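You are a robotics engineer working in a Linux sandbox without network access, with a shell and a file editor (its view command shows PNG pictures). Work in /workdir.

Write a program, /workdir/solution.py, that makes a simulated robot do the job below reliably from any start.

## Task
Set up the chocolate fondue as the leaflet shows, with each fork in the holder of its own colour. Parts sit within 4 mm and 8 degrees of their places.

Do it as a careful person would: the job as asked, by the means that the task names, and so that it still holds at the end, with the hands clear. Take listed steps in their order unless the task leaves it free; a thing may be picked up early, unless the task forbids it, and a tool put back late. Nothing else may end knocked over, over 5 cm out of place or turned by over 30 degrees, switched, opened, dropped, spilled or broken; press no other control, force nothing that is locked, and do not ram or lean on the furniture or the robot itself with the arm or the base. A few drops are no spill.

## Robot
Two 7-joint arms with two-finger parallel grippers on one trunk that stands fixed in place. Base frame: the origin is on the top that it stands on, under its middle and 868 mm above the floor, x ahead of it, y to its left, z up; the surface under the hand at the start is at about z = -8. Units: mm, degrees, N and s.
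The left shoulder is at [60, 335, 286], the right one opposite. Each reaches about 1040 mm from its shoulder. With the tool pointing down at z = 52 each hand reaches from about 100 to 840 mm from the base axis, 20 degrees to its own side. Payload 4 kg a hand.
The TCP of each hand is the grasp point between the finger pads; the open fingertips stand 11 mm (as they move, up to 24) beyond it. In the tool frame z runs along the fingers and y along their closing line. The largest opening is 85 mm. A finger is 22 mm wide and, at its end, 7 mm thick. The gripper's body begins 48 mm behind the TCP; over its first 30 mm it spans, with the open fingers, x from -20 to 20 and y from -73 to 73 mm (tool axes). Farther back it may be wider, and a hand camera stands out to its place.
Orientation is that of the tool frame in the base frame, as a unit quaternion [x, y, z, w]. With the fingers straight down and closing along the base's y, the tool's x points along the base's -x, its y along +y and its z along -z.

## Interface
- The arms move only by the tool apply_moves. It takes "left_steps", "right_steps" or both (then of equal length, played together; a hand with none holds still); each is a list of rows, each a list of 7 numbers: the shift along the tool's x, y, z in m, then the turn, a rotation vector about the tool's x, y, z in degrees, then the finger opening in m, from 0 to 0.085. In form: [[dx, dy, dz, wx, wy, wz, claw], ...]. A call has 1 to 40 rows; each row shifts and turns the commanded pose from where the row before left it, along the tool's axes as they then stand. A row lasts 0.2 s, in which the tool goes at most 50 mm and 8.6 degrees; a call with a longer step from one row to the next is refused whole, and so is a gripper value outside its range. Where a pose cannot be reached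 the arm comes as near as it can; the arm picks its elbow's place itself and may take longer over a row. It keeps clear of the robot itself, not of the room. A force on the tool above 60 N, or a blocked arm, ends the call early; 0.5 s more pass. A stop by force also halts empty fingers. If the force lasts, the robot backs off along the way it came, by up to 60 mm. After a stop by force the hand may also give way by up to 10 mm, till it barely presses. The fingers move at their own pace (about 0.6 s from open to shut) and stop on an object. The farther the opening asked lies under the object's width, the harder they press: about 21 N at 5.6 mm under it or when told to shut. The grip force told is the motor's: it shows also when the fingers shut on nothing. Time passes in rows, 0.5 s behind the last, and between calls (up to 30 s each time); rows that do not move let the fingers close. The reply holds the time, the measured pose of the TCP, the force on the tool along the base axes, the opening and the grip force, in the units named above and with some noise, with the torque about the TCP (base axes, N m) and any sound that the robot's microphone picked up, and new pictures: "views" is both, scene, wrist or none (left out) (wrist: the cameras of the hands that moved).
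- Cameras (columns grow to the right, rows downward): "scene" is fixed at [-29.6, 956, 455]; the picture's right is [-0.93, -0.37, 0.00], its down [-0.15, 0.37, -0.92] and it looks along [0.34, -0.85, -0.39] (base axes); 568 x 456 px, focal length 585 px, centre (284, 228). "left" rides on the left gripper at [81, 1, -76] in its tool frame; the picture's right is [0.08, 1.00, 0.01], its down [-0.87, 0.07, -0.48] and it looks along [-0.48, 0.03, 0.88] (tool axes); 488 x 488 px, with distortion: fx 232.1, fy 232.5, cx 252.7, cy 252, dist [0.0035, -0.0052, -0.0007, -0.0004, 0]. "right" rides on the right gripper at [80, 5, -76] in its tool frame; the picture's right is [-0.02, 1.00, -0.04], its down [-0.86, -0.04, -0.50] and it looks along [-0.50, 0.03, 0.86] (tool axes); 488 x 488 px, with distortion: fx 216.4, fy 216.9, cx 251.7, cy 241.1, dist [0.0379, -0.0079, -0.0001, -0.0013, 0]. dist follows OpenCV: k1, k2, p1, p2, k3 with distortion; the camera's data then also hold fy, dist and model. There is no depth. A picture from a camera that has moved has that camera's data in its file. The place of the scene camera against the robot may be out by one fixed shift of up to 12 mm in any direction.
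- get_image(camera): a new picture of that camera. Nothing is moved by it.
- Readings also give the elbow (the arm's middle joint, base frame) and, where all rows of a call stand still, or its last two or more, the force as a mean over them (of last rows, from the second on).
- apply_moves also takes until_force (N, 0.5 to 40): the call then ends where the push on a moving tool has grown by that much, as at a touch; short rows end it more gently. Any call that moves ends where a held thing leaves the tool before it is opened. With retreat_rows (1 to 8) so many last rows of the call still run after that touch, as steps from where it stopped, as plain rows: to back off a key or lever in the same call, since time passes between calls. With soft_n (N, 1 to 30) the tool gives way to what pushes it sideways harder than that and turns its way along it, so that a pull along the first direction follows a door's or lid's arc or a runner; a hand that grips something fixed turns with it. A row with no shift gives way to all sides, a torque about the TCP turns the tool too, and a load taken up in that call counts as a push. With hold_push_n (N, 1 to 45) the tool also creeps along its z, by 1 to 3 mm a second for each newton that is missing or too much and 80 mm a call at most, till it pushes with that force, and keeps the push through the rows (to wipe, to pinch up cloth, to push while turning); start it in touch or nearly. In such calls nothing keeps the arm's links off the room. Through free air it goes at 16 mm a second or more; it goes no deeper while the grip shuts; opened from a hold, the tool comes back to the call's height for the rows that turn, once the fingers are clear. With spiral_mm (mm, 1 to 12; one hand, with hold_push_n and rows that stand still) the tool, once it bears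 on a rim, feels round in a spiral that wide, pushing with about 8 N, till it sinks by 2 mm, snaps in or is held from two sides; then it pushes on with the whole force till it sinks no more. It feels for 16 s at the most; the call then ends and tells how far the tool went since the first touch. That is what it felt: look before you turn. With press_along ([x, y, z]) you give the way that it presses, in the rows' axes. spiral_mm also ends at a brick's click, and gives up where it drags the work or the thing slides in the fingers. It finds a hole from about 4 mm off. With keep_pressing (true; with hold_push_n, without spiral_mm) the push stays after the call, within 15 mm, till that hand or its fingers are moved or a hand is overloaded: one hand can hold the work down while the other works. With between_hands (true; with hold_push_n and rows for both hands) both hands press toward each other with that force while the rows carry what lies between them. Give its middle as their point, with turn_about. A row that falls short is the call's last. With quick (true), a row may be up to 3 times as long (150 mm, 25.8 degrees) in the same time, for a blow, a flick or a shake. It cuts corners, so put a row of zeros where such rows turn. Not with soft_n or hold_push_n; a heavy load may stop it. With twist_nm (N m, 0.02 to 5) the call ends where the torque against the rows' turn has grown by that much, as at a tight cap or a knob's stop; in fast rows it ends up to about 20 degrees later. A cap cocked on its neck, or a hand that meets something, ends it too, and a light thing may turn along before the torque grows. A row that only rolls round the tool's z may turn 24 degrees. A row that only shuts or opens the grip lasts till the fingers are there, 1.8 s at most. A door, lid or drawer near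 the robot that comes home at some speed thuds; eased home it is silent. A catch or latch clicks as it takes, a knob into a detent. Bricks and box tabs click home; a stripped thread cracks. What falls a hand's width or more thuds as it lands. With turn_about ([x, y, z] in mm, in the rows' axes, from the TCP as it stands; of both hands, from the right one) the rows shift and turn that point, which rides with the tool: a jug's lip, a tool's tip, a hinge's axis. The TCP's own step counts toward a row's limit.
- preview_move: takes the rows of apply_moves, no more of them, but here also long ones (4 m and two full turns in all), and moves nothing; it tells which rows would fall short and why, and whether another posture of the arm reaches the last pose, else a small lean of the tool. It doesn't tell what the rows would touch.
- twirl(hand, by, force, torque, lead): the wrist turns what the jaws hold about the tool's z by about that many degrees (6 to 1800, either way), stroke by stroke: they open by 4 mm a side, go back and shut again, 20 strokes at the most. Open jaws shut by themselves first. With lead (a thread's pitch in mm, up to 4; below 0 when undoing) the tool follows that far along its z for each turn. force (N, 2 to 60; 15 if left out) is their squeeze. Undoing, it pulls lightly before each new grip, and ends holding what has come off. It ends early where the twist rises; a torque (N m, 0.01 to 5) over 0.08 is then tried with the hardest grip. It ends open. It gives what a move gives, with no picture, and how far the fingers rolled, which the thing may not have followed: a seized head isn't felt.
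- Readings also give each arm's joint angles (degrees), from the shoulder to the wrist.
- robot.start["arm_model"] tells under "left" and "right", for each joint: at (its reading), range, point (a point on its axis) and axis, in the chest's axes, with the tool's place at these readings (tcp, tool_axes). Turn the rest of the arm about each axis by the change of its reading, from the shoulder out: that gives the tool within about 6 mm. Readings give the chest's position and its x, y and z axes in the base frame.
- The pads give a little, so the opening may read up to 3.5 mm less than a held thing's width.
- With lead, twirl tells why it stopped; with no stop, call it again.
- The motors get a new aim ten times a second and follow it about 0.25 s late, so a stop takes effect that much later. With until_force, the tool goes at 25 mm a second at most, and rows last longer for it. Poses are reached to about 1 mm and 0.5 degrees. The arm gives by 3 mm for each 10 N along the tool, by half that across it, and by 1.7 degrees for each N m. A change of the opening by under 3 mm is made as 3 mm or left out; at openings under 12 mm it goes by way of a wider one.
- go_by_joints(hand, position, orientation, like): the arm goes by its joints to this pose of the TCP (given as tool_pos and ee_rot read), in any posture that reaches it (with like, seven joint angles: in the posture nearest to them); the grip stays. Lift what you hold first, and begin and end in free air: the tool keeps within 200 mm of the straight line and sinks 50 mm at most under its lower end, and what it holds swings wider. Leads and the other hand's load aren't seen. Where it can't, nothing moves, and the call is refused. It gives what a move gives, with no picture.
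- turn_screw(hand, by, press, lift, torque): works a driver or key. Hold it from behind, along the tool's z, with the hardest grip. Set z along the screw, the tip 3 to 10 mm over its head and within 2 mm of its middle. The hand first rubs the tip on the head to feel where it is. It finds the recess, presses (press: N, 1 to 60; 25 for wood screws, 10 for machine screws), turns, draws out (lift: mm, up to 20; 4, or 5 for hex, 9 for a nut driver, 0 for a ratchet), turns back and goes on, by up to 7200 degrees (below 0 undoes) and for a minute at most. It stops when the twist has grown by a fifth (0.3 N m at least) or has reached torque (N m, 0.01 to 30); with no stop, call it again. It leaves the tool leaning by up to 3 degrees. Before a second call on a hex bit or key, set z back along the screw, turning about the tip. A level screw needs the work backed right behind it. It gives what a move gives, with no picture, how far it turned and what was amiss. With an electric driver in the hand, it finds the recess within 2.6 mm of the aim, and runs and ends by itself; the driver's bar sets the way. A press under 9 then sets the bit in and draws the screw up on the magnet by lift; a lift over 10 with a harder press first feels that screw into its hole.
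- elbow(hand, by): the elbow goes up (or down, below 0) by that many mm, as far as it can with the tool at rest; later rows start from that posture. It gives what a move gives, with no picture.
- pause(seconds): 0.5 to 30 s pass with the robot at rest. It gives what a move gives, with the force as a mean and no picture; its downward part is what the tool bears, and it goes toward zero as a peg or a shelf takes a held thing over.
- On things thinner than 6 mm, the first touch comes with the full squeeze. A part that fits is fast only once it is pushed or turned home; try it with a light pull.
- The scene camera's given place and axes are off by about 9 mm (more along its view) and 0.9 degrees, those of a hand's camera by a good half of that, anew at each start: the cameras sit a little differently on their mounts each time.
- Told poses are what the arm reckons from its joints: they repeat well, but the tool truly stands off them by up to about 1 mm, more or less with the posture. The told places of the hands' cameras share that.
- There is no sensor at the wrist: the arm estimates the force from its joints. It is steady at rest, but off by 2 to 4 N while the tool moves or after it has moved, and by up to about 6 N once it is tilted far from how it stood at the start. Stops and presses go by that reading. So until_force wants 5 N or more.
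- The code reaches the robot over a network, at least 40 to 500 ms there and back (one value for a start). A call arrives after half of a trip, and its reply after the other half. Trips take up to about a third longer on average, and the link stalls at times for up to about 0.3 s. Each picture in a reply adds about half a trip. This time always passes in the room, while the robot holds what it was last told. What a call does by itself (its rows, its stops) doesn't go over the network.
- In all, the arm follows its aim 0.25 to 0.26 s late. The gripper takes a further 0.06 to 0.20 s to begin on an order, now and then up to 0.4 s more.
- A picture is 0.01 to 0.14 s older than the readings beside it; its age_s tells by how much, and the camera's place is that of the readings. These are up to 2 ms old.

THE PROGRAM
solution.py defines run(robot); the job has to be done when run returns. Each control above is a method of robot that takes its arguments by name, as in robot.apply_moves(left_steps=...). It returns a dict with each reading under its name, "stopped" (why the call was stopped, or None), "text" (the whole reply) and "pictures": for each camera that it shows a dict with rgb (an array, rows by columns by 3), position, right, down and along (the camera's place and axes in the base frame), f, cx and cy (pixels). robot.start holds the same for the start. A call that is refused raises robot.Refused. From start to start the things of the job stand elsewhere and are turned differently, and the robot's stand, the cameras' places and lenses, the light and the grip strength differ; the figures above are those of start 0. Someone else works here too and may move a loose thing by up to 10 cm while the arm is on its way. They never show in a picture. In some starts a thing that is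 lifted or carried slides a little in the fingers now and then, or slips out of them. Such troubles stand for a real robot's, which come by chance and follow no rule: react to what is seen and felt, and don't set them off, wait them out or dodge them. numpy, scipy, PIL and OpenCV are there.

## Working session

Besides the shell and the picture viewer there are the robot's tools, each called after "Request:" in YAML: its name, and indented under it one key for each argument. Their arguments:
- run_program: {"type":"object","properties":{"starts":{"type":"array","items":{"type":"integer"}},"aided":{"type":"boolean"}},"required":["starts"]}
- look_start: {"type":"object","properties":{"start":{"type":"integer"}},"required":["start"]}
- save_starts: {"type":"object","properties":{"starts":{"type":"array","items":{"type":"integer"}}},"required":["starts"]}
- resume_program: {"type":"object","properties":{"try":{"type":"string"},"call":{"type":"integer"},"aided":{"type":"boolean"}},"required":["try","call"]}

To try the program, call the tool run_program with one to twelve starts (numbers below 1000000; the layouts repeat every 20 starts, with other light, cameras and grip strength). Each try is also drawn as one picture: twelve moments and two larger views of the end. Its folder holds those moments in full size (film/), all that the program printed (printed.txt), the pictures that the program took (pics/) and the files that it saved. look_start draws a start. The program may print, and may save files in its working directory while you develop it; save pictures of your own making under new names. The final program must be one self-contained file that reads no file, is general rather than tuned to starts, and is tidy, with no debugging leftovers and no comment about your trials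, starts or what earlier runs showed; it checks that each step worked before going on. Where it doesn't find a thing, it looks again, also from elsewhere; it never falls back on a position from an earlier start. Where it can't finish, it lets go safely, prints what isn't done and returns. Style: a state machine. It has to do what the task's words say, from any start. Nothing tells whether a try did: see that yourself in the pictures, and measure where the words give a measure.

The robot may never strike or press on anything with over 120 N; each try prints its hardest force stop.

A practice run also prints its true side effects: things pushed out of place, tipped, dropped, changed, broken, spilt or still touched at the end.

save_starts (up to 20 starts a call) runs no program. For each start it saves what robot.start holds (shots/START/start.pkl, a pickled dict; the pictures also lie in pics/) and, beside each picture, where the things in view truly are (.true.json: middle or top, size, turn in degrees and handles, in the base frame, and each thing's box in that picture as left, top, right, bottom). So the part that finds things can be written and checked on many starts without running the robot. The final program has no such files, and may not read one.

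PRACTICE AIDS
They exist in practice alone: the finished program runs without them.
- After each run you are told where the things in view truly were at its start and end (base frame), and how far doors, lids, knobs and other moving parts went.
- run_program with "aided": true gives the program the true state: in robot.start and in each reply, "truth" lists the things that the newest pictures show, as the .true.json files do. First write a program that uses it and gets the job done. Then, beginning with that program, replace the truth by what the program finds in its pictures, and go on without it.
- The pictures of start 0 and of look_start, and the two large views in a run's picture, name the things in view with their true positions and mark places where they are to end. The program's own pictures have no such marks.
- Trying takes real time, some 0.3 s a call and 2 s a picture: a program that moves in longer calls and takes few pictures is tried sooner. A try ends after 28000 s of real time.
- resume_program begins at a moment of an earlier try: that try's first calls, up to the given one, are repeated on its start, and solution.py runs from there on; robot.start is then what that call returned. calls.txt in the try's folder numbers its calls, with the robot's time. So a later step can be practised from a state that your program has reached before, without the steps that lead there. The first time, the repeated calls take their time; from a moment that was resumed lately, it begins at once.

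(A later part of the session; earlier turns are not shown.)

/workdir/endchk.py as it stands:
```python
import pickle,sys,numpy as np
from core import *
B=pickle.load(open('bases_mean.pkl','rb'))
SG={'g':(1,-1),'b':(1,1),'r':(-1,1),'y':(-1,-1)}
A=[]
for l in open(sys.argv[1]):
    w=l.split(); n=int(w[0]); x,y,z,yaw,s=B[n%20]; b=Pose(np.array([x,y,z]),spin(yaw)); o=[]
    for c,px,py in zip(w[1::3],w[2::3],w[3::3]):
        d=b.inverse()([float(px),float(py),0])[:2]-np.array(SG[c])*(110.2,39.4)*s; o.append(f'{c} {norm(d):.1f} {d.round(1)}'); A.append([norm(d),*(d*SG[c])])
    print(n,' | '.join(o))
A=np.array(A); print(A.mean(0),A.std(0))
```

```bash
cd /workdir && cat src/50_arm.py src/70_scene.py
```

```text
# ---------------------------------------------------------------- the arms

TOUCH = 7.0


class Trouble(Exception):
    """A step did not work."""


def pose_of(stance):
    """The pose of a stance: x, y, z, yaw, tilt and roll, where the yaw counts whole turns of the wrist too."""
    return Pose(stance[:3], frame(*stance[3:]))


def sweep(stances, speed=30.0, rate=7.0):
    """Poses along straight lines through the stances, at most `speed` mm and `rate` degrees apart."""
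    poses = []
    for a, b in zip(stances, stances[1:]):
        count = int(np.ceil(max(norm(b[:3] - a[:3]) / speed, np.abs(b[3:] - a[3:]).sum() / rate)))
        poses += [pose_of(a + (b - a) * (k + 1) / count) for k in range(count)]
    return poses


class Arm:
    UPPER_ARM, FOREARM, WRIST = 421.0, 314.5, 310.0
    CORNERS = np.array([[0, 75, -50], [0, -75, -50], [100, 0, -95], [82, 0, -155], [-60, 0, -100],
                        [46, 0, -310], [-46, 0, -310], [0, 46, -310], [0, -46, -310]])

    def __init__(self, link, name):
        self.link, self.name = link, name
        self.side = 1 if name == "left" else -1
        self.shoulder = np.array([60.0, 335.0 * self.side, 286.0])
        self.opening = 85.0
        self.mounting, self.white = np.zeros(6), np.ones(3)

    def reading(self, key):
        return np.array(self.link.reply[f"{self.name}_{key}"], float)

    @property
    def tool(self):
        return Pose(self.reading("tool_pos"), Rotation.from_quat(self.reading("ee_rot")).as_matrix())

    @property
    def gap(self):
        return float(self.reading("finger_gap"))

    @property
    def stance(self):
        return self.stance_at(self.tool, self.reading("joint angles")[6])

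    def stance_at(self, tool, wrist_roll=0.0):
        return np.r_[tool.p, angles(tool.R, self.bearing(tool) - 180 - self.side * wrist_roll)]

    def bearing(self, tool):
        wrist = tool.p - self.WRIST * tool.axis - self.shoulder
        return np.degrees(np.arctan2(wrist[1], wrist[0]))

    def ease(self, tool):
        """How far the arm is from its joint limits and from the other arm's column, roughly in degrees."""
        wrist = tool.p - self.WRIST * tool.axis - self.shoulder
        out, span = np.hypot(*wrist[:2]), norm(wrist)
        bend = (span ** 2 - self.UPPER_ARM ** 2 - self.FOREARM ** 2) / (2 * self.UPPER_ARM * self.FOREARM)
        if abs(bend) >= 1 or out < 110:
            return -90.0
        bend = np.arccos(bend)
        slope = np.arctan2(wrist[2], out) - np.arctan2(self.UPPER_ARM * np.sin(bend),
                                                       self.UPPER_ARM * np.cos(bend) + self.FOREARM)
        bearing = self.bearing(tool)
        forearm = polar(np.cos(slope), bearing, np.sin(slope))
        hinge = unit(np.cross(forearm, tool.axis))
        pitch, twist, roll = np.degrees(np.arccos(np.clip(
            [forearm @ tool.axis, hinge @ polar(1, bearing + 90), -hinge @ tool.R[:, 1]], -1, 1)))
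        bend = np.degrees(bend)
        room = norm(tool(self.CORNERS)[:, :2] - self.shoulder[:2] * (1, -1)).min() - 90
        return min(2 * (145 - bend), bend - 20, 117 - pitch, pitch - 12, 80 - twist, 0.6 * (172 - roll), 0.7 * room)

    def rows(self, poses):
        steps = [a.inverse() @ b for a, b in zip([self.tool] + poses, poses)]
        rows = np.array([[*s.p / 1000, *rotvec(s.R), self.opening / 1000] for s in steps])
        return {f"{self.name}_steps": rows.tolist()}

    def can_follow(self, stances):
        """Whether the arm could go through the stances.  Nothing is moved."""
        if min(map(self.ease, sweep(stances))) < -15:
            return False
        poses = sweep([self.stance] + stances, 400, 60)
        return "fall short" not in self.link.ask("preview_move", **self.rows(poses))["text"]

    def follow(self, poses, still=1, views="none", **options):
        """Runs the tool through the poses.  Returns why the robot stopped early, or None."""
        poses = poses + [poses[-1] if poses else self.tool] * still
        while poses:
            batch, poses = poses[:40], poses[40:]
            reply = self.link.call("apply_moves", **self.rows(batch), views="none" if poses else views, **options)
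            if reply["stopped"]:
                return reply["stopped"]
            if not options and (norm(self.tool.p - batch[-1].p) > 8 or norm(rotvec(self.tool.R.T @ batch[-1].R)) > 3):
                raise Trouble(f"the {self.name} arm did not get where it was sent")
        return None

    def travel(self, stances, **options):
        """A move through free air."""
        stopped = self.follow(sweep([self.stance] + stances), **options)
        if stopped:
            raise Trouble(stopped)

    def move(self, goal, speed, **options):
        """A straight move to a pose nearby.  Returns why it stopped early, or None."""
        start = self.stance
        return self.follow(sweep([start, np.r_[goal.p, angles(goal.R, start[3])]], speed), **options)

    def feel_to(self, goal, speed):
        """Moves toward the goal till something is in the way.  Returns how far short of it the tool is."""
        for _ in range(4):
            before = self.tool.p
            if not self.move(goal, speed, until_force=TOUCH) or norm(self.tool.p - before) < 2:
                break
        return norm(self.tool.p - goal.p)

    def set_fingers(self, opening):
        self.opening = float(np.clip(opening, 0, 85))
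        self.follow([], still=2)

    def unwind(self, tool):
        """Goes to a pose in free air with the elbow upright."""
        bearing = self.bearing(tool)
        like = [-self.side * bearing, 15, 0, 85, 0, 80, self.side * (bearing - 180 - self.stance_at(tool)[3])]
        self.link.call("go_by_joints", hand=self.name, position=tool.p.tolist(), like=[float(a) for a in like],
                       orientation=Rotation.from_matrix(tool.R).as_quat().tolist())

    def look(self):
        self.follow([], views="wrist")
        if self.name not in self.link.reply["pictures"]:
            raise Trouble(f"the {self.name} camera gave no picture")
        view = View(self.link.reply["pictures"][self.name], self.tool, self.gap)
        view.adjust(self.mounting, self.white)
        return view


class Link:
    """The robot and its newest readings."""

    def __init__(self, robot):
        self.robot, self.reply = robot, robot.start

    def ask(self, control, **arguments):
        try:
            return getattr(self.robot, control)(**arguments)
        except self.robot.Refused as refusal:
            raise Trouble(f"the robot refused {control}: {refusal}") from None

    def call(self, control, **arguments):
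        self.reply = self.ask(control, **arguments)
        return self.reply
# ---------------------------------------------------------------- what is known of the table

SIGHT_LINE = turn([0, -15, 0]) @ UP     # in tool axes: where the camera looks just past the fingers


def camera_at(eye, yaw, tilt):
    R = frame(yaw, tilt)
    return Pose(np.asarray(eye, float) - R @ CAMERA_IN_TOOL, R)


def looking_at(point, distance, yaw, tilt):
    return camera_at(point - distance * frame(yaw, tilt) @ SIGHT_LINE, yaw, tilt)


def close_views(point, heading):
    """Tool poses that show a point from one side, each with the angle by which it is off the line of sight."""
    ray = frame(heading, 12) @ SIGHT_LINE
    for yaw, tilt in product(heading + around(12), (12, 0, -15, -30, -45)):
        off = np.degrees(norm(ray - frame(yaw, tilt) @ SIGHT_LINE))
        if off < 24:
            yield off, camera_at(point - 170 * ray, yaw, tilt)


class Base:
    """The granite base as one hand's camera has measured it."""

    def __init__(self, views, slab):
        found = {}
        for colour in COLOURS:
            holder = Kind("holder", BASE.tubes[:1], [(colour, 36, 5, 10, 0.6), (colour, 20, 0, 9, 0.4),
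                                                     (colour, 36, 15, 20, -0.7)])
            score, found[colour] = candidates(holder, views, slab.p, (150, 150), 1)[0]
            if score < 0.4:
                raise Trouble(f"the {colour} holder is not in sight")
        seen = np.array([found[c] for c in COLOURS])
        middle = seen.mean(0)
        ahead = np.sign((found["blue"] + found["green"] - 2 * middle) @ slab.R[:, 0])
        axes = slab.R @ np.diag([ahead, ahead, 1])
        local = (seen - middle) @ axes
        spots = np.sign(local) * np.abs(HOLDER_SPOTS[0])
        match = (local @ [1, 1j, 0]) @ (spots @ [1, -1j, 0]) / (spots ** 2).sum()
        rough = Pose(middle, axes @ spin(np.degrees(np.angle(match))))
        fits = [fit(BASE.scaled(abs(match)), rough @ Pose(np.zeros(3), spin(half_turn)), views,
                    (3, 3, 0.1, 0, 0, 2), (2, 1.2, 1), growth=0.03) for half_turn in (0, 180)]
        if fits[0].support < max(0.6, fits[1].support):
            raise Trouble("the base does not look as the leaflet shows")
        self.pose, self.size = Pose(fits[0].pose.p, spin(fits[0].pose.yaw)), abs(match) * fits[0].growth
        self.holders = dict(zip(COLOURS, spots))
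        sheets = np.array([SlabPicture(self.pose).of(v) for v in views])
        sheets = np.ma.masked_equal(sheets, 0)
        self.speckles = np.float32(np.ma.median(sheets * 128 / sheets.mean((1, 2), keepdims=True), 0).filled(0))

    def seen_in(self, view, search=8):
        """The base's pose according to one view, from its speckles; None if too few of them show."""
        pose = self.pose
        for reach in (search, 3):
            sheet = SlabPicture(pose)
            pixels = sheet.track(self.speckles, view, reach)
            good = np.isfinite(pixels[:, 0])
            if good.sum() < 10:
                return None
            rays, spots = view.rays(pixels[good]), pose.inverse()(sheet.place(sheet.spots[good]))

            def misfit(x):
                moved = pose.nudged(np.r_[x[:3], 0, 0, x[3]])
                apart = (view.on_level(rays, moved.p[2]) - moved(spots))[:, :2].ravel()
                return np.r_[soften(apart / 0.25), (moved.p[2] - self.pose.p[2]) / 0.3]

            result = least_squares(misfit, np.zeros(4))
            pose = pose.nudged(np.r_[result.x[:3], 0, 0, result.x[3]])
        return pose if np.median(np.abs(result.fun)) < 1.5 else None

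    def anchor(self, view):
        """Corrects a view's place by where it shows the base."""
        view.pose = self.pose @ (self.seen_in(view) or self.pose).inverse() @ view.pose
        return view

    @property
    def board_level(self):
        return self.pose.p[2] - SLAB_THICKNESS * self.size

    def ground(self, surroundings=False):
        """Heights of the table, the board and the slab; if asked, with room left for what stands round the board."""
        x, y, _ = np.moveaxis(self.pose.inverse()(Terrain.points()), -1, 0) / self.size
        beside, behind = np.abs(x - BOARD_MIDDLE[0]) - BOARD_HALF[0], y - BOARD_MIDDLE[1] - BOARD_HALF[1]
        on_board = (beside < 0) & (np.abs(y - BOARD_MIDDLE[1]) < BOARD_HALF[1])
        heights = np.where(on_board, 0, -BOARD_THICKNESS)
        heights = np.where(np.hypot((np.abs(x) - 116).clip(0), (np.abs(y) - 66).clip(0)) < 18, SLAB_THICKNESS, heights)
        if surroundings:
            heights = np.where((x < 0) & (beside > 39) & (y > 0), 42, heights)
            heights = np.where((x < 0) & (beside > 110), 85, heights)
            heights = np.where((behind > 15) & (x < 290), np.minimum(1.9 * (behind - 15), 270), heights)
        return np.float32(self.board_level + heights * self.size)


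def find_glass(views, base):
    """The drinking glass that stands beyond the board's left end."""
    beyond = base.pose(np.array([-520, 0, -SLAB_THICKNESS * base.size]))
    (_, point), kind = max(((candidates(kind, views, beyond, (160, 70), 1)[0], kind) for kind in GLASSES),
                           key=lambda found: found[0][0])
    return Item(kind, Pose(point))
```

Request:
run_program:
  starts: [163,164,165,166,167,168,169,170,171,172,173,174]
  aided: false

```text
start 163: the program ran to its end; ended at 970 s after 405 calls; force stops 0; side effects: none; picture: runs/031_start163/film.png
truly, at the start (base frame, mm): burner cup middle [209.0, 231.0, 17.0], turned -128.0 degrees; fuel paste tub middle [234.0, 310.0, 20.0], turned 6.0 degrees; flame ring middle [174.0, 390.0, 13.0], turned 96.0 degrees; iron leg middle [291.0, 194.0, 52.0], turned 72.0 degrees; iron leg middle [316.0, 217.0, 52.0], turned 25.0 degrees; iron leg middle [375.0, 201.0, 52.0], turned -176.0 degrees; pot ring middle [345.0, 306.0, 19.0], turned -97.0 degrees; chocolate pot middle [332.0, -297.0, 36.0], turned -121.0 degrees; green dipping fork middle [227.0, -159.0, 78.0], turned -88.0 degrees; red dipping fork middle [229.0, -216.0, 78.0], turned -88.0 degrees; blue dipping fork middle [232.0, -273.0, 78.0], turned -88.0 degrees; yellow dipping fork middle [234.0, -329.0, 78.0], turned -88.0 degrees; citrus press lever middle [631.0, 595.0, 338.0], turned to -0.0 degrees (shut 0.0, open 65.0); nutcracker lever middle [632.0, 345.0, 207.0], turned to -0.0 degrees (shut 0.0, open 62.0); leaflet middle [580.0, -3.0, 126.0], turned -83.0 degrees; citrus press middle [590.0, 594.0, 94.0], turned -88.0 degrees
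truly, at the end (base frame, mm): burner cup middle [272.0, 31.0, 34.0], turned -156.0 degrees; fuel paste tub middle [273.0, 30.0, 41.0], turned -83.0 degrees; flame ring middle [273.0, 31.0, 55.0], turned 93.0 degrees; iron leg middle [241.0, 81.0, 69.0], turned 58.0 degrees; iron leg middle [331.0, 34.0, 69.0], turned -17.0 degrees; iron leg middle [245.0, -20.0, 69.0], turned -69.0 degrees; pot ring middle [267.0, 39.0, 108.0], turned 32.0 degrees; chocolate pot middle [274.0, 6.0, 131.0], turned -88.0 degrees; green dipping fork middle [242.0, -76.0, 95.0], turned -40.0 degrees; red dipping fork middle [308.0, 140.0, 95.0], turned -120.0 degrees; blue dipping fork middle [318.0, -73.0, 95.0], turned -144.0 degrees; yellow dipping fork middle [233.0, 134.0, 95.0], turned 81.0 degrees; raclette pan middle [127.0, 838.0, 4.0], turned 2.0 degrees; juice glass middle [218.0, 640.0, 36.0], turned 92.0 degrees; raclette pan middle [225.0, 841.0, 4.0], turned 2.0 degrees; orange half middle [331.0, 713.0, 24.0], turned 92.0 degrees
truly, parts that move: citrus press lever turns from 0 (shut) to 65 (open) degrees: -0 at the start, -0 to -0 on the way, -0 at the end; nutcracker lever turns from 0 (shut) to 62 (open) degrees: -0 at the start, -0 to -0 on the way, -0 at the end; oat flaker crank turns from 0 (shut) to 360 (open) degrees: 0 at the start, 0 to 0 on the way, 0 at the end
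The fondue is set up.

start 164: the program ran to its end; ended at 1207 s after 474 calls; force stops 0; side effects: none; picture: runs/031_start164/film.png
truly, at the start (base frame, mm): burner cup middle [198.0, 294.0, 15.0], turned -102.0 degrees; fuel paste tub middle [231.0, 194.0, 19.0], turned 67.0 degrees; flame ring middle [287.0, 350.0, 12.0], turned -168.0 degrees; iron leg middle [305.0, 116.0, 52.0], turned 5.0 degrees; iron leg middle [340.0, 152.0, 52.0], turned -21.0 degrees; iron leg middle [420.0, 116.0, 52.0], turned 158.0 degrees; pot ring middle [342.0, 238.0, 18.0], turned 151.0 degrees; chocolate pot middle [447.0, -394.0, 36.0], turned 111.0 degrees; green dipping fork middle [259.0, -255.0, 79.0], turned -85.0 degrees; red dipping fork middle [264.0, -314.0, 79.0], turned -85.0 degrees; blue dipping fork middle [268.0, -373.0, 79.0], turned -85.0 degrees; yellow dipping fork middle [273.0, -433.0, 79.0], turned -85.0 degrees; nutcracker lever middle [639.0, 276.0, 185.0], turned to -0.0 degrees (shut 0.0, open 62.0); citrus press lever middle [631.0, 526.0, 330.0], turned to -0.0 degrees (shut 0.0, open 65.0); leaflet middle [571.0, -17.0, 123.0], turned -84.0 degrees; granite base middle [297.0, -52.0, 31.0], turned -85.0 degrees
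truly, at the end (base frame, mm): burner cup middle [297.0, -53.0, 33.0], turned 7.0 degrees; fuel paste tub middle [298.0, -52.0, 41.0], turned -4.0 degrees; flame ring middle [299.0, -53.0, 56.0], turned -136.0 degrees; iron leg middle [263.0, -1.0, 70.0], turned -5.0 degrees; iron leg middle [271.0, -108.0, 70.0], turned -1.0 degrees; iron leg middle [358.0, -48.0, 70.0], turned 147.0 degrees; pot ring middle [307.0, -51.0, 112.0], turned -85.0 degrees; chocolate pot middle [301.0, -79.0, 135.0], turned -84.0 degrees; green dipping fork middle [266.0, -167.0, 97.0], turned 115.0 degrees; red dipping fork middle [330.0, 63.0, 97.0], turned -33.0 degrees; blue dipping fork middle [349.0, -161.0, 97.0], turned -167.0 degrees; yellow dipping fork middle [251.0, 53.0, 97.0], turned 97.0 degrees
truly, parts that move: nutcracker lever turns from 0 (shut) to 62 (open) degrees: -0 at the start, -0 to -0 on the way, -0 at the end; citrus press lever turns from 0 (shut) to 65 (open) degrees: -0 at the start, -0 to -0 on the way, -0 at the end; nut mill crank turns from 0 (shut) to 360 (open) degrees: 0 at the start, 0 to 0 on the way, 0 at the end; oat flaker crank turns from 0 (shut) to 360 (open) degrees: 0 at the start, 0 to 0 on the way, 0 at the end
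The fondue is set up.

start 165: the program ran to its end; ended at 1080 s after 449 calls; force stops 0; side effects: none; picture: runs/031_start165/film.png
truly, at the start (base frame, mm): burner cup middle [251.0, 148.0, 14.0], turned 70.0 degrees; fuel paste tub middle [318.0, 362.0, 18.0], turned 116.0 degrees; flame ring middle [247.0, 299.0, 11.0], turned 31.0 degrees; iron leg middle [321.0, 154.0, 49.0], turned -142.0 degrees; iron leg middle [369.0, 132.0, 49.0], turned 76.0 degrees; iron leg middle [394.0, 118.0, 49.0], turned 79.0 degrees; pot ring middle [394.0, 247.0, 17.0], turned -96.0 degrees; chocolate pot middle [302.0, -430.0, 34.0], turned -47.0 degrees; green dipping fork middle [226.0, -208.0, 75.0], turned -96.0 degrees; red dipping fork middle [220.0, -264.0, 75.0], turned -96.0 degrees; blue dipping fork middle [215.0, -320.0, 75.0], turned -96.0 degrees; yellow dipping fork middle [209.0, -377.0, 75.0], turned -96.0 degrees; nutcracker lever middle [693.0, 235.0, 192.0], turned to -0.0 degrees (shut 0.0, open 62.0); orange half middle [431.0, 478.0, 22.0], turned 84.0 degrees; nutcracker middle [663.0, 238.0, 27.0], turned -96.0 degrees; citrus press lever middle [729.0, 483.0, 333.0], turned to -0.0 degrees (shut 0.0, open 65.0)
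truly, at the end (base frame, mm): burner cup middle [296.0, -26.0, 31.0], turned 50.0 degrees; flame ring middle [297.0, -27.0, 52.0], turned -96.0 degrees; iron leg middle [262.0, -74.0, 66.0], turned 78.0 degrees; iron leg middle [354.0, -32.0, 66.0], turned -94.0 degrees; iron leg middle [272.0, 27.0, 66.0], turned 103.0 degrees; pot ring middle [293.0, -18.0, 105.0], turned 24.0 degrees; chocolate pot middle [294.0, -51.0, 128.0], turned -98.0 degrees; green dipping fork middle [246.0, -128.0, 92.0], turned 64.0 degrees; red dipping fork middle [347.0, 76.0, 92.0], turned -132.0 degrees; blue dipping fork middle [325.0, -136.0, 92.0], turned -161.0 degrees; yellow dipping fork middle [268.0, 84.0, 92.0], turned 108.0 degrees
truly, parts that move: nutcracker lever turns from 0 (shut) to 62 (open) degrees: -0 at the start, -0 to -0 on the way, -0 at the end; citrus press lever turns from 0 (shut) to 65 (open) degrees: -0 at the start, -0 to -0 on the way, -0 at the end; oat flaker crank turns from 0 (shut) to 360 (open) degrees: 0 at the start, 0 to 0 on the way, 0 at the end
The flame ring may have moved.
The fondue is set up.

start 166: the program ran to its end; ended at 865 s after 368 calls; force stops 0; side effects: none; picture: runs/031_start166/film.png
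truly, at the start (base frame, mm): burner cup middle [223.0, 223.0, 20.0], turned 101.0 degrees; fuel paste tub middle [280.0, 261.0, 24.0], turned -137.0 degrees; flame ring middle [359.0, 398.0, 17.0], turned -161.0 degrees; iron leg middle [319.0, 164.0, 55.0], turned -111.0 degrees; iron leg middle [357.0, 191.0, 55.0], turned -91.0 degrees; iron leg middle [391.0, 174.0, 55.0], turned -130.0 degrees; pot ring middle [379.0, 286.0, 23.0], turned -95.0 degrees; chocolate pot middle [319.0, -399.0, 40.0], turned -37.0 degrees; green dipping fork middle [216.0, -174.0, 81.0], turned -95.0 degrees; red dipping fork middle [211.0, -230.0, 81.0], turned -95.0 degrees; blue dipping fork middle [206.0, -287.0, 81.0], turned -95.0 degrees; yellow dipping fork middle [201.0, -343.0, 81.0], turned -95.0 degrees; nutcracker lever middle [682.0, 276.0, 216.0], turned to -0.0 degrees (shut 0.0, open 62.0); leaflet middle [564.0, -47.0, 129.0], turned -94.0 degrees; granite base middle [284.0, 10.0, 35.0], turned -95.0 degrees; citrus press lever middle [706.0, 525.0, 322.0], turned to -0.0 degrees (shut 0.0, open 65.0)
truly, at the end (base frame, mm): iron leg middle [259.0, 63.0, 72.0], turned -101.0 degrees; iron leg middle [343.0, 5.0, 72.0], turned -141.0 degrees; pot ring middle [292.0, 9.0, 112.0], turned -95.0 degrees; chocolate pot middle [282.0, -15.0, 134.0], turned -96.0 degrees; green dipping fork middle [240.0, -92.0, 98.0], turned -69.0 degrees; red dipping fork middle [333.0, 113.0, 98.0], turned -159.0 degrees; blue dipping fork middle [310.0, -99.0, 98.0], turned -164.0 degrees; yellow dipping fork middle [256.0, 121.0, 98.0], turned -70.0 degrees
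truly, parts that move: nutcracker lever turns from 0 (shut) to 62 (open) degrees: -0 at the start, -0 to -0 on the way, -0 at the end; citrus press lever turns from 0 (shut) to 65 (open) degrees: -0 at the start, -0 to -0 on the way, -0 at the end; oat flaker crank turns from 0 (shut) to 360 (open) degrees: 0 at the start, 0 to 0 on the way, 0 at the end; linen drawer slides from 0 (shut) to 361 (open) mm: 0 at the start, 0 to 0 on the way, 0 at the end; fondue fork drawer slides from 0 (shut) to 361 (open) mm: 0 at the start, 0 to 0 on the way, 0 at the end
The fondue is set up.

start 167: the program ran to its end; ended at 845 s after 358 calls; force stops 0; side effects: none; picture: runs/031_start167/film.png
truly, at the start (base frame, mm): burner cup middle [237.0, 287.0, 18.0], turned 79.0 degrees; fuel paste tub middle [235.0, 357.0, 22.0], turned -71.0 degrees; flame ring middle [232.0, 463.0, 14.0], turned -88.0 degrees; iron leg middle [304.0, 262.0, 53.0], turned 15.0 degrees; iron leg middle [332.0, 257.0, 53.0], turned -1.0 degrees; iron leg middle [423.0, 238.0, 53.0], turned 8.0 degrees; pot ring middle [372.0, 383.0, 21.0], turned -90.0 degrees; chocolate pot middle [377.0, -202.0, 38.0], turned 106.0 degrees; green dipping fork middle [243.0, -100.0, 80.0], turned 48.0 degrees; red dipping fork middle [244.0, -158.0, 80.0], turned -90.0 degrees; blue dipping fork middle [243.0, -217.0, 80.0], turned -90.0 degrees; yellow dipping fork middle [243.0, -275.0, 80.0], turned -90.0 degrees; granite base middle [298.0, 93.0, 33.0], turned -90.0 degrees; fondue board middle [318.0, 93.0, 19.0], turned -90.0 degrees; leaflet middle [572.0, 24.0, 126.0], turned -90.0 degrees; nutcracker lever middle [676.0, 390.0, 220.0], turned to -0.0 degrees (shut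 0.0, open 62.0)
truly, at the end (base frame, mm): burner cup middle [298.0, 94.0, 35.0], turned 3.0 degrees; fuel paste tub middle [297.0, 93.0, 43.0], turned -27.0 degrees; flame ring middle [297.0, 93.0, 57.0], turned 180.0 degrees; iron leg middle [359.0, 92.0, 71.0], turned 0.0 degrees; iron leg middle [269.0, 145.0, 71.0], turned 14.0 degrees; iron leg middle [268.0, 42.0, 71.0], turned -143.0 degrees; pot ring middle [293.0, 101.0, 112.0], turned 29.0 degrees; chocolate pot middle [299.0, 67.0, 134.0], turned -90.0 degrees; green dipping fork middle [256.0, -15.0, 98.0], turned 78.0 degrees; red dipping fork middle [335.0, 199.0, 98.0], turned 29.0 degrees; blue dipping fork middle [339.0, -17.0, 98.0], turned 149.0 degrees; yellow dipping fork middle [257.0, 202.0, 98.0], turned 120.0 degrees; juice glass middle [272.0, 703.0, 39.0], turned 90.0 degrees
truly, parts that move: nutcracker lever turns from 0 (shut) to 62 (open) degrees: -0 at the start, -0 to -0 on the way, -0 at the end; citrus press lever turns from 0 (shut) to 65 (open) degrees: -0 at the start, -0 to -0 on the way, -0 at the end; nut mill crank turns from 0 (shut) to 360 (open) degrees: 0 at the start, 0 to 0 on the way, 0 at the end
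The fondue is set up.

start 168: the program ran to its end; ended at 925 s after 366 calls; force stops 0; side effects: none; picture: runs/031_start168/film.png
truly, at the start (base frame, mm): burner cup middle [210.0, 111.0, 15.0], turned -80.0 degrees; fuel paste tub middle [180.0, 204.0, 19.0], turned -81.0 degrees; flame ring middle [167.0, 341.0, 12.0], turned -156.0 degrees; iron leg middle [297.0, 102.0, 50.0], turned -163.0 degrees; iron leg middle [331.0, 139.0, 50.0], turned 98.0 degrees; iron leg middle [397.0, 103.0, 50.0], turned 55.0 degrees; pot ring middle [331.0, 235.0, 18.0], turned -83.0 degrees; chocolate pot middle [385.0, -274.0, 35.0], turned 128.0 degrees; green dipping fork middle [267.0, -248.0, 76.0], turned -83.0 degrees; red dipping fork middle [273.0, -304.0, 76.0], turned -83.0 degrees; blue dipping fork middle [280.0, -361.0, 76.0], turned -83.0 degrees; yellow dipping fork middle [287.0, -417.0, 76.0], turned -83.0 degrees; nutcracker lever middle [631.0, 288.0, 217.0], turned to -0.0 degrees (shut 0.0, open 62.0); citrus press lever middle [604.0, 537.0, 329.0], turned to -0.0 degrees (shut 0.0, open 65.0); nutcracker middle [597.0, 284.0, 32.0], turned -83.0 degrees; granite base middle [295.0, -55.0, 30.0], turned -83.0 degrees
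truly, at the end (base frame, mm): burner cup middle [295.0, -53.0, 32.0], turned -162.0 degrees; fuel paste tub middle [296.0, -54.0, 39.0], turned -104.0 degrees; flame ring middle [296.0, -54.0, 53.0], turned -128.0 degrees; iron leg middle [260.0, -8.0, 67.0], turned -141.0 degrees; iron leg middle [354.0, -48.0, 67.0], turned 45.0 degrees; iron leg middle [272.0, -108.0, 67.0], turned -29.0 degrees; pot ring middle [290.0, -48.0, 106.0], turned 37.0 degrees; chocolate pot middle [299.0, -79.0, 129.0], turned -83.0 degrees; green dipping fork middle [268.0, -164.0, 93.0], turned 45.0 degrees; red dipping fork middle [319.0, 58.0, 93.0], turned -46.0 degrees; blue dipping fork middle [342.0, -155.0, 93.0], turned -122.0 degrees; yellow dipping fork middle [243.0, 49.0, 93.0], turned 119.0 degrees; raclette pan middle [181.0, 749.0, 2.0], turned 7.0 degrees
truly, parts that move: nutcracker lever turns from 0 (shut) to 62 (open) degrees: -0 at the start, -0 to -0 on the way, -0 at the end; citrus press lever turns from 0 (shut) to 65 (open) degrees: -0 at the start, -0 to -0 on the way, -0 at the end; linen drawer slides from 0 (shut) to 361 (open) mm: 0 at the start, 0 to 0 on the way, 0 at the end; oat flaker crank turns from 0 (shut) to 360 (open) degrees: 0 at the start, 0 to 0 on the way, 0 at the end; nut mill crank turns from 0 (shut) to 360 (open) degrees: 0 at the start, 0 to 0 on the way, 0 at the end
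The fondue is set up.

start 169: the program ran to its end; ended at 1024 s after 411 calls; force stops 0; side effects: none; picture: runs/031_start169/film.png
truly, at the start (base frame, mm): burner cup middle [201.0, 194.0, 20.0], turned 137.0 degrees; fuel paste tub middle [243.0, 285.0, 24.0], turned 147.0 degrees; flame ring middle [216.0, 353.0, 17.0], turned 30.0 degrees; iron leg middle [287.0, 168.0, 57.0], turned 98.0 degrees; iron leg middle [344.0, 153.0, 57.0], turned -171.0 degrees; iron leg middle [377.0, 171.0, 57.0], turned 173.0 degrees; pot ring middle [346.0, 279.0, 23.0], turned -84.0 degrees; chocolate pot middle [428.0, -395.0, 41.0], turned 113.0 degrees; green dipping fork middle [271.0, -218.0, 85.0], turned 120.0 degrees; red dipping fork middle [272.0, -291.0, 85.0], turned -84.0 degrees; blue dipping fork middle [278.0, -351.0, 85.0], turned -84.0 degrees; yellow dipping fork middle [284.0, -411.0, 85.0], turned -84.0 degrees; leaflet middle [595.0, -15.0, 128.0], turned -83.0 degrees; granite base middle [302.0, -27.0, 36.0], turned -84.0 degrees; fondue board middle [321.0, -25.0, 21.0], turned -84.0 degrees; nut mill crank middle [725.0, -96.0, 92.0], turned to 0.0 degrees (shut 0.0, open 360.0)
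truly, at the end (base frame, mm): burner cup middle [301.0, -26.0, 38.0], turned 163.0 degrees; fuel paste tub middle [302.0, -27.0, 46.0], turned 108.0 degrees; flame ring middle [302.0, -27.0, 61.0], turned 51.0 degrees; iron leg middle [276.0, -83.0, 75.0], turned -151.0 degrees; iron leg middle [364.0, -21.0, 75.0], turned 150.0 degrees; iron leg middle [265.0, 23.0, 75.0], turned 179.0 degrees; pot ring middle [311.0, -26.0, 117.0], turned -84.0 degrees; chocolate pot middle [306.0, -54.0, 141.0], turned -83.0 degrees; green dipping fork middle [270.0, -143.0, 103.0], turned -21.0 degrees; red dipping fork middle [329.0, 91.0, 103.0], turned -48.0 degrees; blue dipping fork middle [355.0, -133.0, 103.0], turned -47.0 degrees; yellow dipping fork middle [249.0, 83.0, 103.0], turned 118.0 degrees; raclette pan middle [109.0, 769.0, 6.0], turned 6.0 degrees; raclette pan middle [207.0, 779.0, 6.0], turned 6.0 degrees; raclette pan middle [304.0, 788.0, 6.0], turned 6.0 degrees
truly, parts that move: nut mill crank turns from 0 (shut) to 360 (open) degrees: 0 at the start, 0 to 0 on the way, 0 at the end; nutcracker lever turns from 0 (shut) to 62 (open) degrees: -0 at the start, -0 to -0 on the way, -0 at the end; citrus press lever turns from 0 (shut) to 65 (open) degrees: -0 at the start, -0 to -0 on the way, -0 at the end; oat flaker crank turns from 0 (shut) to 360 (open) degrees: 0 at the start, 0 to 0 on the way, 0 at the end
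The fondue is set up.

start 170: the program ran to its end; ended at 960 s after 408 calls; force stops 0; side effects: none; picture: runs/031_start170/film.png
truly, at the start (base frame, mm): burner cup middle [246.0, 383.0, 20.0], turned 88.0 degrees; fuel paste tub middle [216.0, 232.0, 24.0], turned 128.0 degrees; flame ring middle [197.0, 164.0, 16.0], turned 12.0 degrees; iron leg middle [258.0, 162.0, 56.0], turned 83.0 degrees; iron leg middle [292.0, 135.0, 56.0], turned -123.0 degrees; iron leg middle [377.0, 129.0, 56.0], turned -52.0 degrees; pot ring middle [313.0, 274.0, 23.0], turned -85.0 degrees; chocolate pot middle [345.0, -383.0, 40.0], turned -134.0 degrees; green dipping fork middle [230.0, -229.0, 83.0], turned -85.0 degrees; red dipping fork middle [235.0, -288.0, 83.0], turned -85.0 degrees; blue dipping fork middle [240.0, -347.0, 83.0], turned -85.0 degrees; yellow dipping fork middle [246.0, -406.0, 83.0], turned -85.0 degrees; nutcracker lever middle [612.0, 305.0, 217.0], turned to -0.0 degrees (shut 0.0, open 62.0); citrus press lever middle [596.0, 554.0, 340.0], turned to -0.0 degrees (shut 0.0, open 65.0); leaflet middle [544.0, -70.0, 128.0], turned -87.0 degrees; nutcracker middle [579.0, 302.0, 34.0], turned -85.0 degrees
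truly, at the end (base frame, mm): iron leg middle [231.0, 23.0, 74.0], turned -103.0 degrees; iron leg middle [327.0, -21.0, 74.0], turned -77.0 degrees; pot ring middle [263.0, -34.0, 115.0], turned 155.0 degrees; chocolate pot middle [271.0, -53.0, 138.0], turned -84.0 degrees; red dipping fork middle [293.0, 88.0, 101.0], turned -63.0 degrees; blue dipping fork middle [313.0, -132.0, 101.0], turned -95.0 degrees; yellow dipping fork middle [219.0, 77.0, 101.0], turned 87.0 degrees; raclette pan middle [177.0, 779.0, 6.0], turned 5.0 degrees; raclette pan middle [80.0, 771.0, 6.0], turned 5.0 degrees; orange half middle [289.0, 662.0, 26.0], turned 95.0 degrees
truly, parts that move: nutcracker lever turns from 0 (shut) to 62 (open) degrees: -0 at the start, -0 to -0 on the way, -0 at the end; citrus press lever turns from 0 (shut) to 65 (open) degrees: -0 at the start, -0 to -0 on the way, -0 at the end; linen drawer slides from 0 (shut) to 361 (open) mm: 0 at the start, 0 to 0 on the way, 0 at the end; fondue fork drawer slides from 0 (shut) to 361 (open) mm: 0 at the start, 0 to 0 on the way, 0 at the end; oat flaker crank turns from 0 (shut) to 360 (open) degrees: 0 at the start, 0 to 0 on the way, 0 at the end
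The fondue is set up.

start 171: the program ran to its end; ended at 1014 s after 400 calls; force stops 0; side effects: none; picture: runs/031_start171/film.png
truly, at the start (base frame, mm): burner cup middle [401.0, 331.0, 19.0], turned 30.0 degrees; fuel paste tub middle [267.0, 398.0, 18.0], turned 66.0 degrees; flame ring middle [292.0, 303.0, 16.0], turned 154.0 degrees; iron leg middle [325.0, 150.0, 54.0], turned 106.0 degrees; iron leg middle [375.0, 143.0, 54.0], turned 123.0 degrees; iron leg middle [436.0, 101.0, 54.0], turned -124.0 degrees; pot ring middle [395.0, 239.0, 22.0], turned -96.0 degrees; chocolate pot middle [319.0, -403.0, 39.0], turned -126.0 degrees; green dipping fork middle [225.0, -212.0, 79.0], turned -96.0 degrees; red dipping fork middle [219.0, -268.0, 79.0], turned -96.0 degrees; blue dipping fork middle [213.0, -323.0, 79.0], turned -96.0 degrees; yellow dipping fork middle [207.0, -379.0, 79.0], turned -96.0 degrees; citrus press lever middle [728.0, 475.0, 326.0], turned to -0.0 degrees (shut 0.0, open 65.0); leaflet middle [555.0, -149.0, 128.0], turned -96.0 degrees; nutcracker lever middle [694.0, 227.0, 197.0], turned to -0.0 degrees (shut 0.0, open 62.0); orange half middle [435.0, 476.0, 26.0], turned 84.0 degrees
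truly, at the end (base frame, mm): iron leg middle [273.0, 21.0, 70.0], turned 70.0 degrees; iron leg middle [262.0, -79.0, 70.0], turned -100.0 degrees; pot ring middle [291.0, -39.0, 110.0], turned 144.0 degrees; chocolate pot middle [293.0, -56.0, 132.0], turned -97.0 degrees; green dipping fork middle [251.0, -132.0, 96.0], turned 63.0 degrees; red dipping fork middle [347.0, 70.0, 96.0], turned -147.0 degrees; blue dipping fork middle [320.0, -139.0, 96.0], turned -117.0 degrees; oat flaker crank middle [655.0, -563.0, 93.0], turned to 0.0 degrees (shut 0.0, open 360.0); raclette pan middle [268.0, 787.0, 6.0], turned -6.0 degrees
truly, parts that move: citrus press lever turns from 0 (shut) to 65 (open) degrees: -0 at the start, -0 to -0 on the way, -0 at the end; nutcracker lever turns from 0 (shut) to 62 (open) degrees: -0 at the start, -0 to -0 on the way, -0 at the end; oat flaker crank turns from 0 (shut) to 360 (open) degrees: 0 at the start, 0 to 0 on the way, 0 at the end; linen drawer slides from 0 (shut) to 361 (open) mm: 0 at the start, 0 to 0 on the way, 0 at the end; fondue fork drawer slides from 0 (shut) to 361 (open) mm: 0 at the start, 0 to 0 on the way, 0 at the end; nut mill crank turns from 0 (shut) to 360 (open) degrees: 0 at the start, 0 to 0 on the way, 0 at the end
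The fuel tub may have moved.
The fondue is set up.

start 172: the program ran to its end; ended at 860 s after 373 calls; force stops 0; side effects: none; picture: runs/031_start172/film.png
truly, at the start (base frame, mm): burner cup middle [229.0, 210.0, 19.0], turned 32.0 degrees; fuel paste tub middle [246.0, 276.0, 22.0], turned -179.0 degrees; flame ring middle [237.0, 348.0, 15.0], turned -150.0 degrees; iron leg middle [276.0, 176.0, 53.0], turned -31.0 degrees; iron leg middle [337.0, 208.0, 53.0], turned 108.0 degrees; iron leg middle [376.0, 187.0, 53.0], turned 148.0 degrees; pot ring middle [344.0, 313.0, 21.0], turned -43.0 degrees; chocolate pot middle [390.0, -262.0, 38.0], turned -95.0 degrees; green dipping fork middle [284.0, -168.0, 78.0], turned -83.0 degrees; red dipping fork middle [290.0, -223.0, 78.0], turned -83.0 degrees; blue dipping fork middle [297.0, -279.0, 78.0], turned -83.0 degrees; yellow dipping fork middle [303.0, -334.0, 78.0], turned -83.0 degrees; citrus press lever middle [620.0, 613.0, 325.0], turned to -0.0 degrees (shut 0.0, open 65.0); nutcracker lever middle [643.0, 364.0, 202.0], turned to -0.0 degrees (shut 0.0, open 62.0); granite base middle [312.0, 22.0, 33.0], turned -83.0 degrees; fondue board middle [331.0, 24.0, 20.0], turned -83.0 degrees
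truly, at the end (base frame, mm): burner cup middle [312.0, 22.0, 35.0], turned -8.0 degrees; fuel paste tub middle [312.0, 23.0, 43.0], turned 95.0 degrees; flame ring middle [313.0, 22.0, 56.0], turned -134.0 degrees; iron leg middle [289.0, -31.0, 70.0], turned -8.0 degrees; iron leg middle [369.0, 29.0, 70.0], turned 130.0 degrees; iron leg middle [278.0, 68.0, 70.0], turned -175.0 degrees; pot ring middle [320.0, 24.0, 108.0], turned -83.0 degrees; chocolate pot middle [314.0, -3.0, 130.0], turned -84.0 degrees; green dipping fork middle [285.0, -86.0, 95.0], turned 28.0 degrees; red dipping fork middle [335.0, 131.0, 95.0], turned -62.0 degrees; blue dipping fork middle [358.0, -76.0, 95.0], turned -48.0 degrees; yellow dipping fork middle [261.0, 123.0, 95.0], turned 101.0 degrees; juice glass middle [209.0, 624.0, 36.0], turned 97.0 degrees; orange half middle [315.0, 707.0, 26.0], turned 97.0 degrees
truly, parts that move: citrus press lever turns from 0 (shut) to 65 (open) degrees: -0 at the start, -0 to -0 on the way, -0 at the end; nutcracker lever turns from 0 (shut) to 62 (open) degrees: -0 at the start, -0 to -0 on the way, -0 at the end; oat flaker crank turns from 0 (shut) to 360 (open) degrees: 0 at the start, 0 to 0 on the way, 0 at the end
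The fondue is set up.

start 173: the program ran to its end; ended at 1101 s after 470 calls; force stops 0; side effects: none; picture: runs/031_start173/film.png
truly, at the start (base frame, mm): burner cup middle [225.0, 338.0, 20.0], turned -21.0 degrees; fuel paste tub middle [228.0, 511.0, 19.0], turned 77.0 degrees; flame ring middle [211.0, 266.0, 17.0], turned -143.0 degrees; iron leg middle [305.0, 226.0, 56.0], turned -113.0 degrees; iron leg middle [363.0, 227.0, 56.0], turned 130.0 degrees; iron leg middle [423.0, 238.0, 56.0], turned -18.0 degrees; pot ring middle [338.0, 382.0, 23.0], turned 78.0 degrees; chocolate pot middle [399.0, -252.0, 40.0], turned 113.0 degrees; green dipping fork middle [256.0, -117.0, 82.0], turned -88.0 degrees; red dipping fork middle [258.0, -175.0, 82.0], turned -88.0 degrees; blue dipping fork middle [260.0, -232.0, 82.0], turned -88.0 degrees; yellow dipping fork middle [263.0, -304.0, 82.0], turned 40.0 degrees; granite base middle [301.0, 76.0, 36.0], turned -88.0 degrees; leaflet middle [584.0, 71.0, 129.0], turned -94.0 degrees; fondue board middle [321.0, 77.0, 21.0], turned -88.0 degrees; citrus press lever middle [656.0, 639.0, 320.0], turned to -0.0 degrees (shut 0.0, open 65.0)
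truly, at the end (base frame, mm): burner cup middle [302.0, 76.0, 38.0], turned -5.0 degrees; fuel paste tub middle [302.0, 76.0, 45.0], turned 50.0 degrees; flame ring middle [302.0, 76.0, 59.0], turned -134.0 degrees; iron leg middle [361.0, 79.0, 73.0], turned -112.0 degrees; iron leg middle [270.0, 127.0, 73.0], turned 43.0 degrees; iron leg middle [274.0, 24.0, 73.0], turned -166.0 degrees; pot ring middle [298.0, 84.0, 113.0], turned 31.0 degrees; chocolate pot middle [307.0, 50.0, 136.0], turned -84.0 degrees; red dipping fork middle [336.0, 185.0, 99.0], turned 33.0 degrees; blue dipping fork middle [347.0, -30.0, 99.0], turned 172.0 degrees; yellow dipping fork middle [258.0, 185.0, 99.0], turned -149.0 degrees; juice glass middle [249.0, 685.0, 38.0], turned 92.0 degrees
truly, parts that move: citrus press lever turns from 0 (shut) to 65 (open) degrees: -0 at the start, -0 to -0 on the way, -0 at the end; nutcracker lever turns from 0 (shut) to 62 (open) degrees: -0 at the start, -0 to -0 on the way, -0 at the end; oat flaker crank turns from 0 (shut) to 360 (open) degrees: 0 at the start, 0 to 0 on the way, 0 at the end
The leg may have moved.
The fondue is set up.

start 174: the program ran to its end; ended at 1330 s after 557 calls; force stops 0; side effects: none; picture: runs/031_start174/film.png
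truly, at the start (base frame, mm): burner cup middle [218.0, 156.0, 21.0], turned -12.0 degrees; fuel paste tub middle [231.0, 282.0, 25.0], turned -116.0 degrees; flame ring middle [334.0, 323.0, 18.0], turned -133.0 degrees; iron leg middle [282.0, 107.0, 56.0], turned 105.0 degrees; iron leg middle [315.0, 116.0, 56.0], turned 10.0 degrees; iron leg middle [387.0, 76.0, 56.0], turned -135.0 degrees; pot ring middle [355.0, 218.0, 24.0], turned -95.0 degrees; chocolate pot middle [359.0, -371.0, 41.0], turned -142.0 degrees; red dipping fork middle [195.0, -292.0, 81.0], turned -95.0 degrees; blue dipping fork middle [190.0, -347.0, 81.0], turned -95.0 degrees; yellow dipping fork middle [186.0, -403.0, 81.0], turned -95.0 degrees; leaflet middle [524.0, -97.0, 131.0], turned -94.0 degrees; nutcracker lever middle [655.0, 215.0, 199.0], turned to -0.0 degrees (shut 0.0, open 62.0); nut mill crank middle [668.0, -197.0, 95.0], turned to 0.0 degrees (shut 0.0, open 360.0); granite base middle [264.0, -55.0, 36.0], turned -95.0 degrees; fondue board middle [283.0, -56.0, 22.0], turned -95.0 degrees
truly, at the end (base frame, mm): burner cup middle [265.0, -54.0, 38.0], turned 11.0 degrees; flame ring middle [266.0, -55.0, 59.0], turned -50.0 degrees; iron leg middle [322.0, -59.0, 72.0], turned -109.0 degrees; iron leg middle [240.0, -3.0, 72.0], turned 7.0 degrees; iron leg middle [232.0, -102.0, 72.0], turned 71.0 degrees; pot ring middle [260.0, -61.0, 111.0], turned 145.0 degrees; chocolate pot middle [264.0, -80.0, 133.0], turned -94.0 degrees; green dipping fork middle [217.0, -156.0, 98.0], turned 178.0 degrees; red dipping fork middle [309.0, 48.0, 98.0], turned -86.0 degrees; blue dipping fork middle [291.0, -160.0, 98.0], turned -129.0 degrees; yellow dipping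 fork middle [234.0, 53.0, 98.0], turned 126.0 degrees; oat flaker crank middle [638.0, -576.0, 95.0], turned to 0.0 degrees (shut 0.0, open 360.0); raclette pan middle [213.0, 763.0, 9.0], turned -5.0 degrees; raclette pan middle [311.0, 755.0, 9.0], turned -5.0 degrees
truly, parts that move: nutcracker lever turns from 0 (shut) to 62 (open) degrees: -0 at the start, -0 to -0 on the way, -0 at the end; nut mill crank turns from 0 (shut) to 360 (open) degrees: 0 at the start, 0 to 0 on the way, 0 at the end; citrus press lever turns from 0 (shut) to 65 (open) degrees: -0 at the start, -0 to -0 on the way, -0 at the end; oat flaker crank turns from 0 (shut) to 360 (open) degrees: 0 at the start, 0 to 0 on the way, 0 at the end; linen drawer slides from 0 (shut) to 361 (open) mm: 0 at the start, 0 to 0 on the way, 0 at the end; fondue fork drawer slides from 0 (shut) to 361 (open) mm: 0 at the start, 0 to 0 on the way, 0 at the end
burner cup: it slipped out of the fingers
burner cup: it slipped out of the fingers
The fondue is set up.
```

```bash
cd /workdir && cat > e031.txt <<'E'
163 g 242 -76 r 308 140 b 318 -73 y 233 134
164 g 266 -167 r 330 63 b 349 -161 y 251 53
165 g 246 -128 r 347 76 b 325 -136 y 268 84
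166 g 240 -92 r 333 113 b 310 -99 y 256 121
167 g 256 -15 r 335 199 b 339 -17 y 257 202
168 g 268 -164 r 319 58 b 342 -155 y 243 49
169 g 270 -143 r 329 91 b 355 -133 y 249 83
170 r 293 88 b 313 -132 y 219 77
171 g 251 -132 r 347 70 b 320 -139
172 g 285 -86 r 335 131 b 358 -76 y 261 123
173 r 336 185 b 347 -30 y 258 185
174 g 217 -156 r 309 48 b 291 -160 y 234 53
E
python3 endchk.py e031.txt; ls runs/031_start174 runs/031_start174/film | head -40
```

```text
163 g 3.7 [0.5 3.7] | r 2.6 [-1.3  2.2] | b 4.1 [0.4 4.1] | y 3.2 [1.8 2.6]
164 g 0.8 [ 0.7 -0.4] | r 2.8 [-1.4  2.4] | b 3.7 [1.4 3.4] | y 3.2 [2.2 2.3]
165 g 2.4 [ 1.  -2.2] | r 3.2 [-1.8  2.6] | b 2.2 [1. 2.] | y 2.4 [-1.8 -1.6]
166 g 2.9 [-0.5  2.9] | r 2.6 [-1.5  2.1] | b 2.4 [ 0.4 -2.3] | y 2.8 [-2.8  0.3]
167 g 2.9 [-0.1 -2.9] | r 3.4 [ 2.3 -2.6] | b 3.0 [1.4 2.7] | y 3.1 [-0.3 -3.1]
168 g 2.4 [-0.1 -2.4] | r 3.2 [-3.1 -0.7] | b 3.4 [-0.2 -3.4] | y 3.7 [-3.3 -1.7]
169 g 2.9 [ 0.5 -2.8] | r 3.0 [-2.8 -1.2] | b 2.9 [-1.1  2.7] | y 3.1 [-2.6 -1.6]
170 r 2.9 [-1.9 -2.2] | b 2.7 [-1.9 -1.9] | y 3.2 [2.4 2.1]
171 g 3.3 [-0.1  3.3] | r 3.5 [-2.1  2.8] | b 2.1 [-0.4 -2. ]
172 g 2.6 [ 0.3 -2.6] | r 2.5 [-1.9 -1.6] | b 3.3 [-1.  -3.1] | y 3.3 [-2.7 -1.9]
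173 r 0.1 [-0.1 -0. ] | b 3.3 [0.6 3.3] | y 3.2 [-2.9 -1.2]
174 g 2.1 [ 0.3 -2.1] | r 2.4 [-2.2 -0.9] | b 2.9 [-1.6 -2.4] | y 2.1 [-1.3 -1.6]
[2.83328433 0.68174073 0.37711192] [0.6967599  1.52396538 2.36294734]
runs/031_start174:
calls.txt
film
film.png
pics
printed.txt
solution.py

runs/031_start174/film:
00_0s.png
01_40s.png
02_102s.png
03_156s.png
04_242s.png
05_340s.png
06_426s.png
07_590s.png
08_818s.png
09_1012s.png
10_1195s.png
11_1330s.png
```

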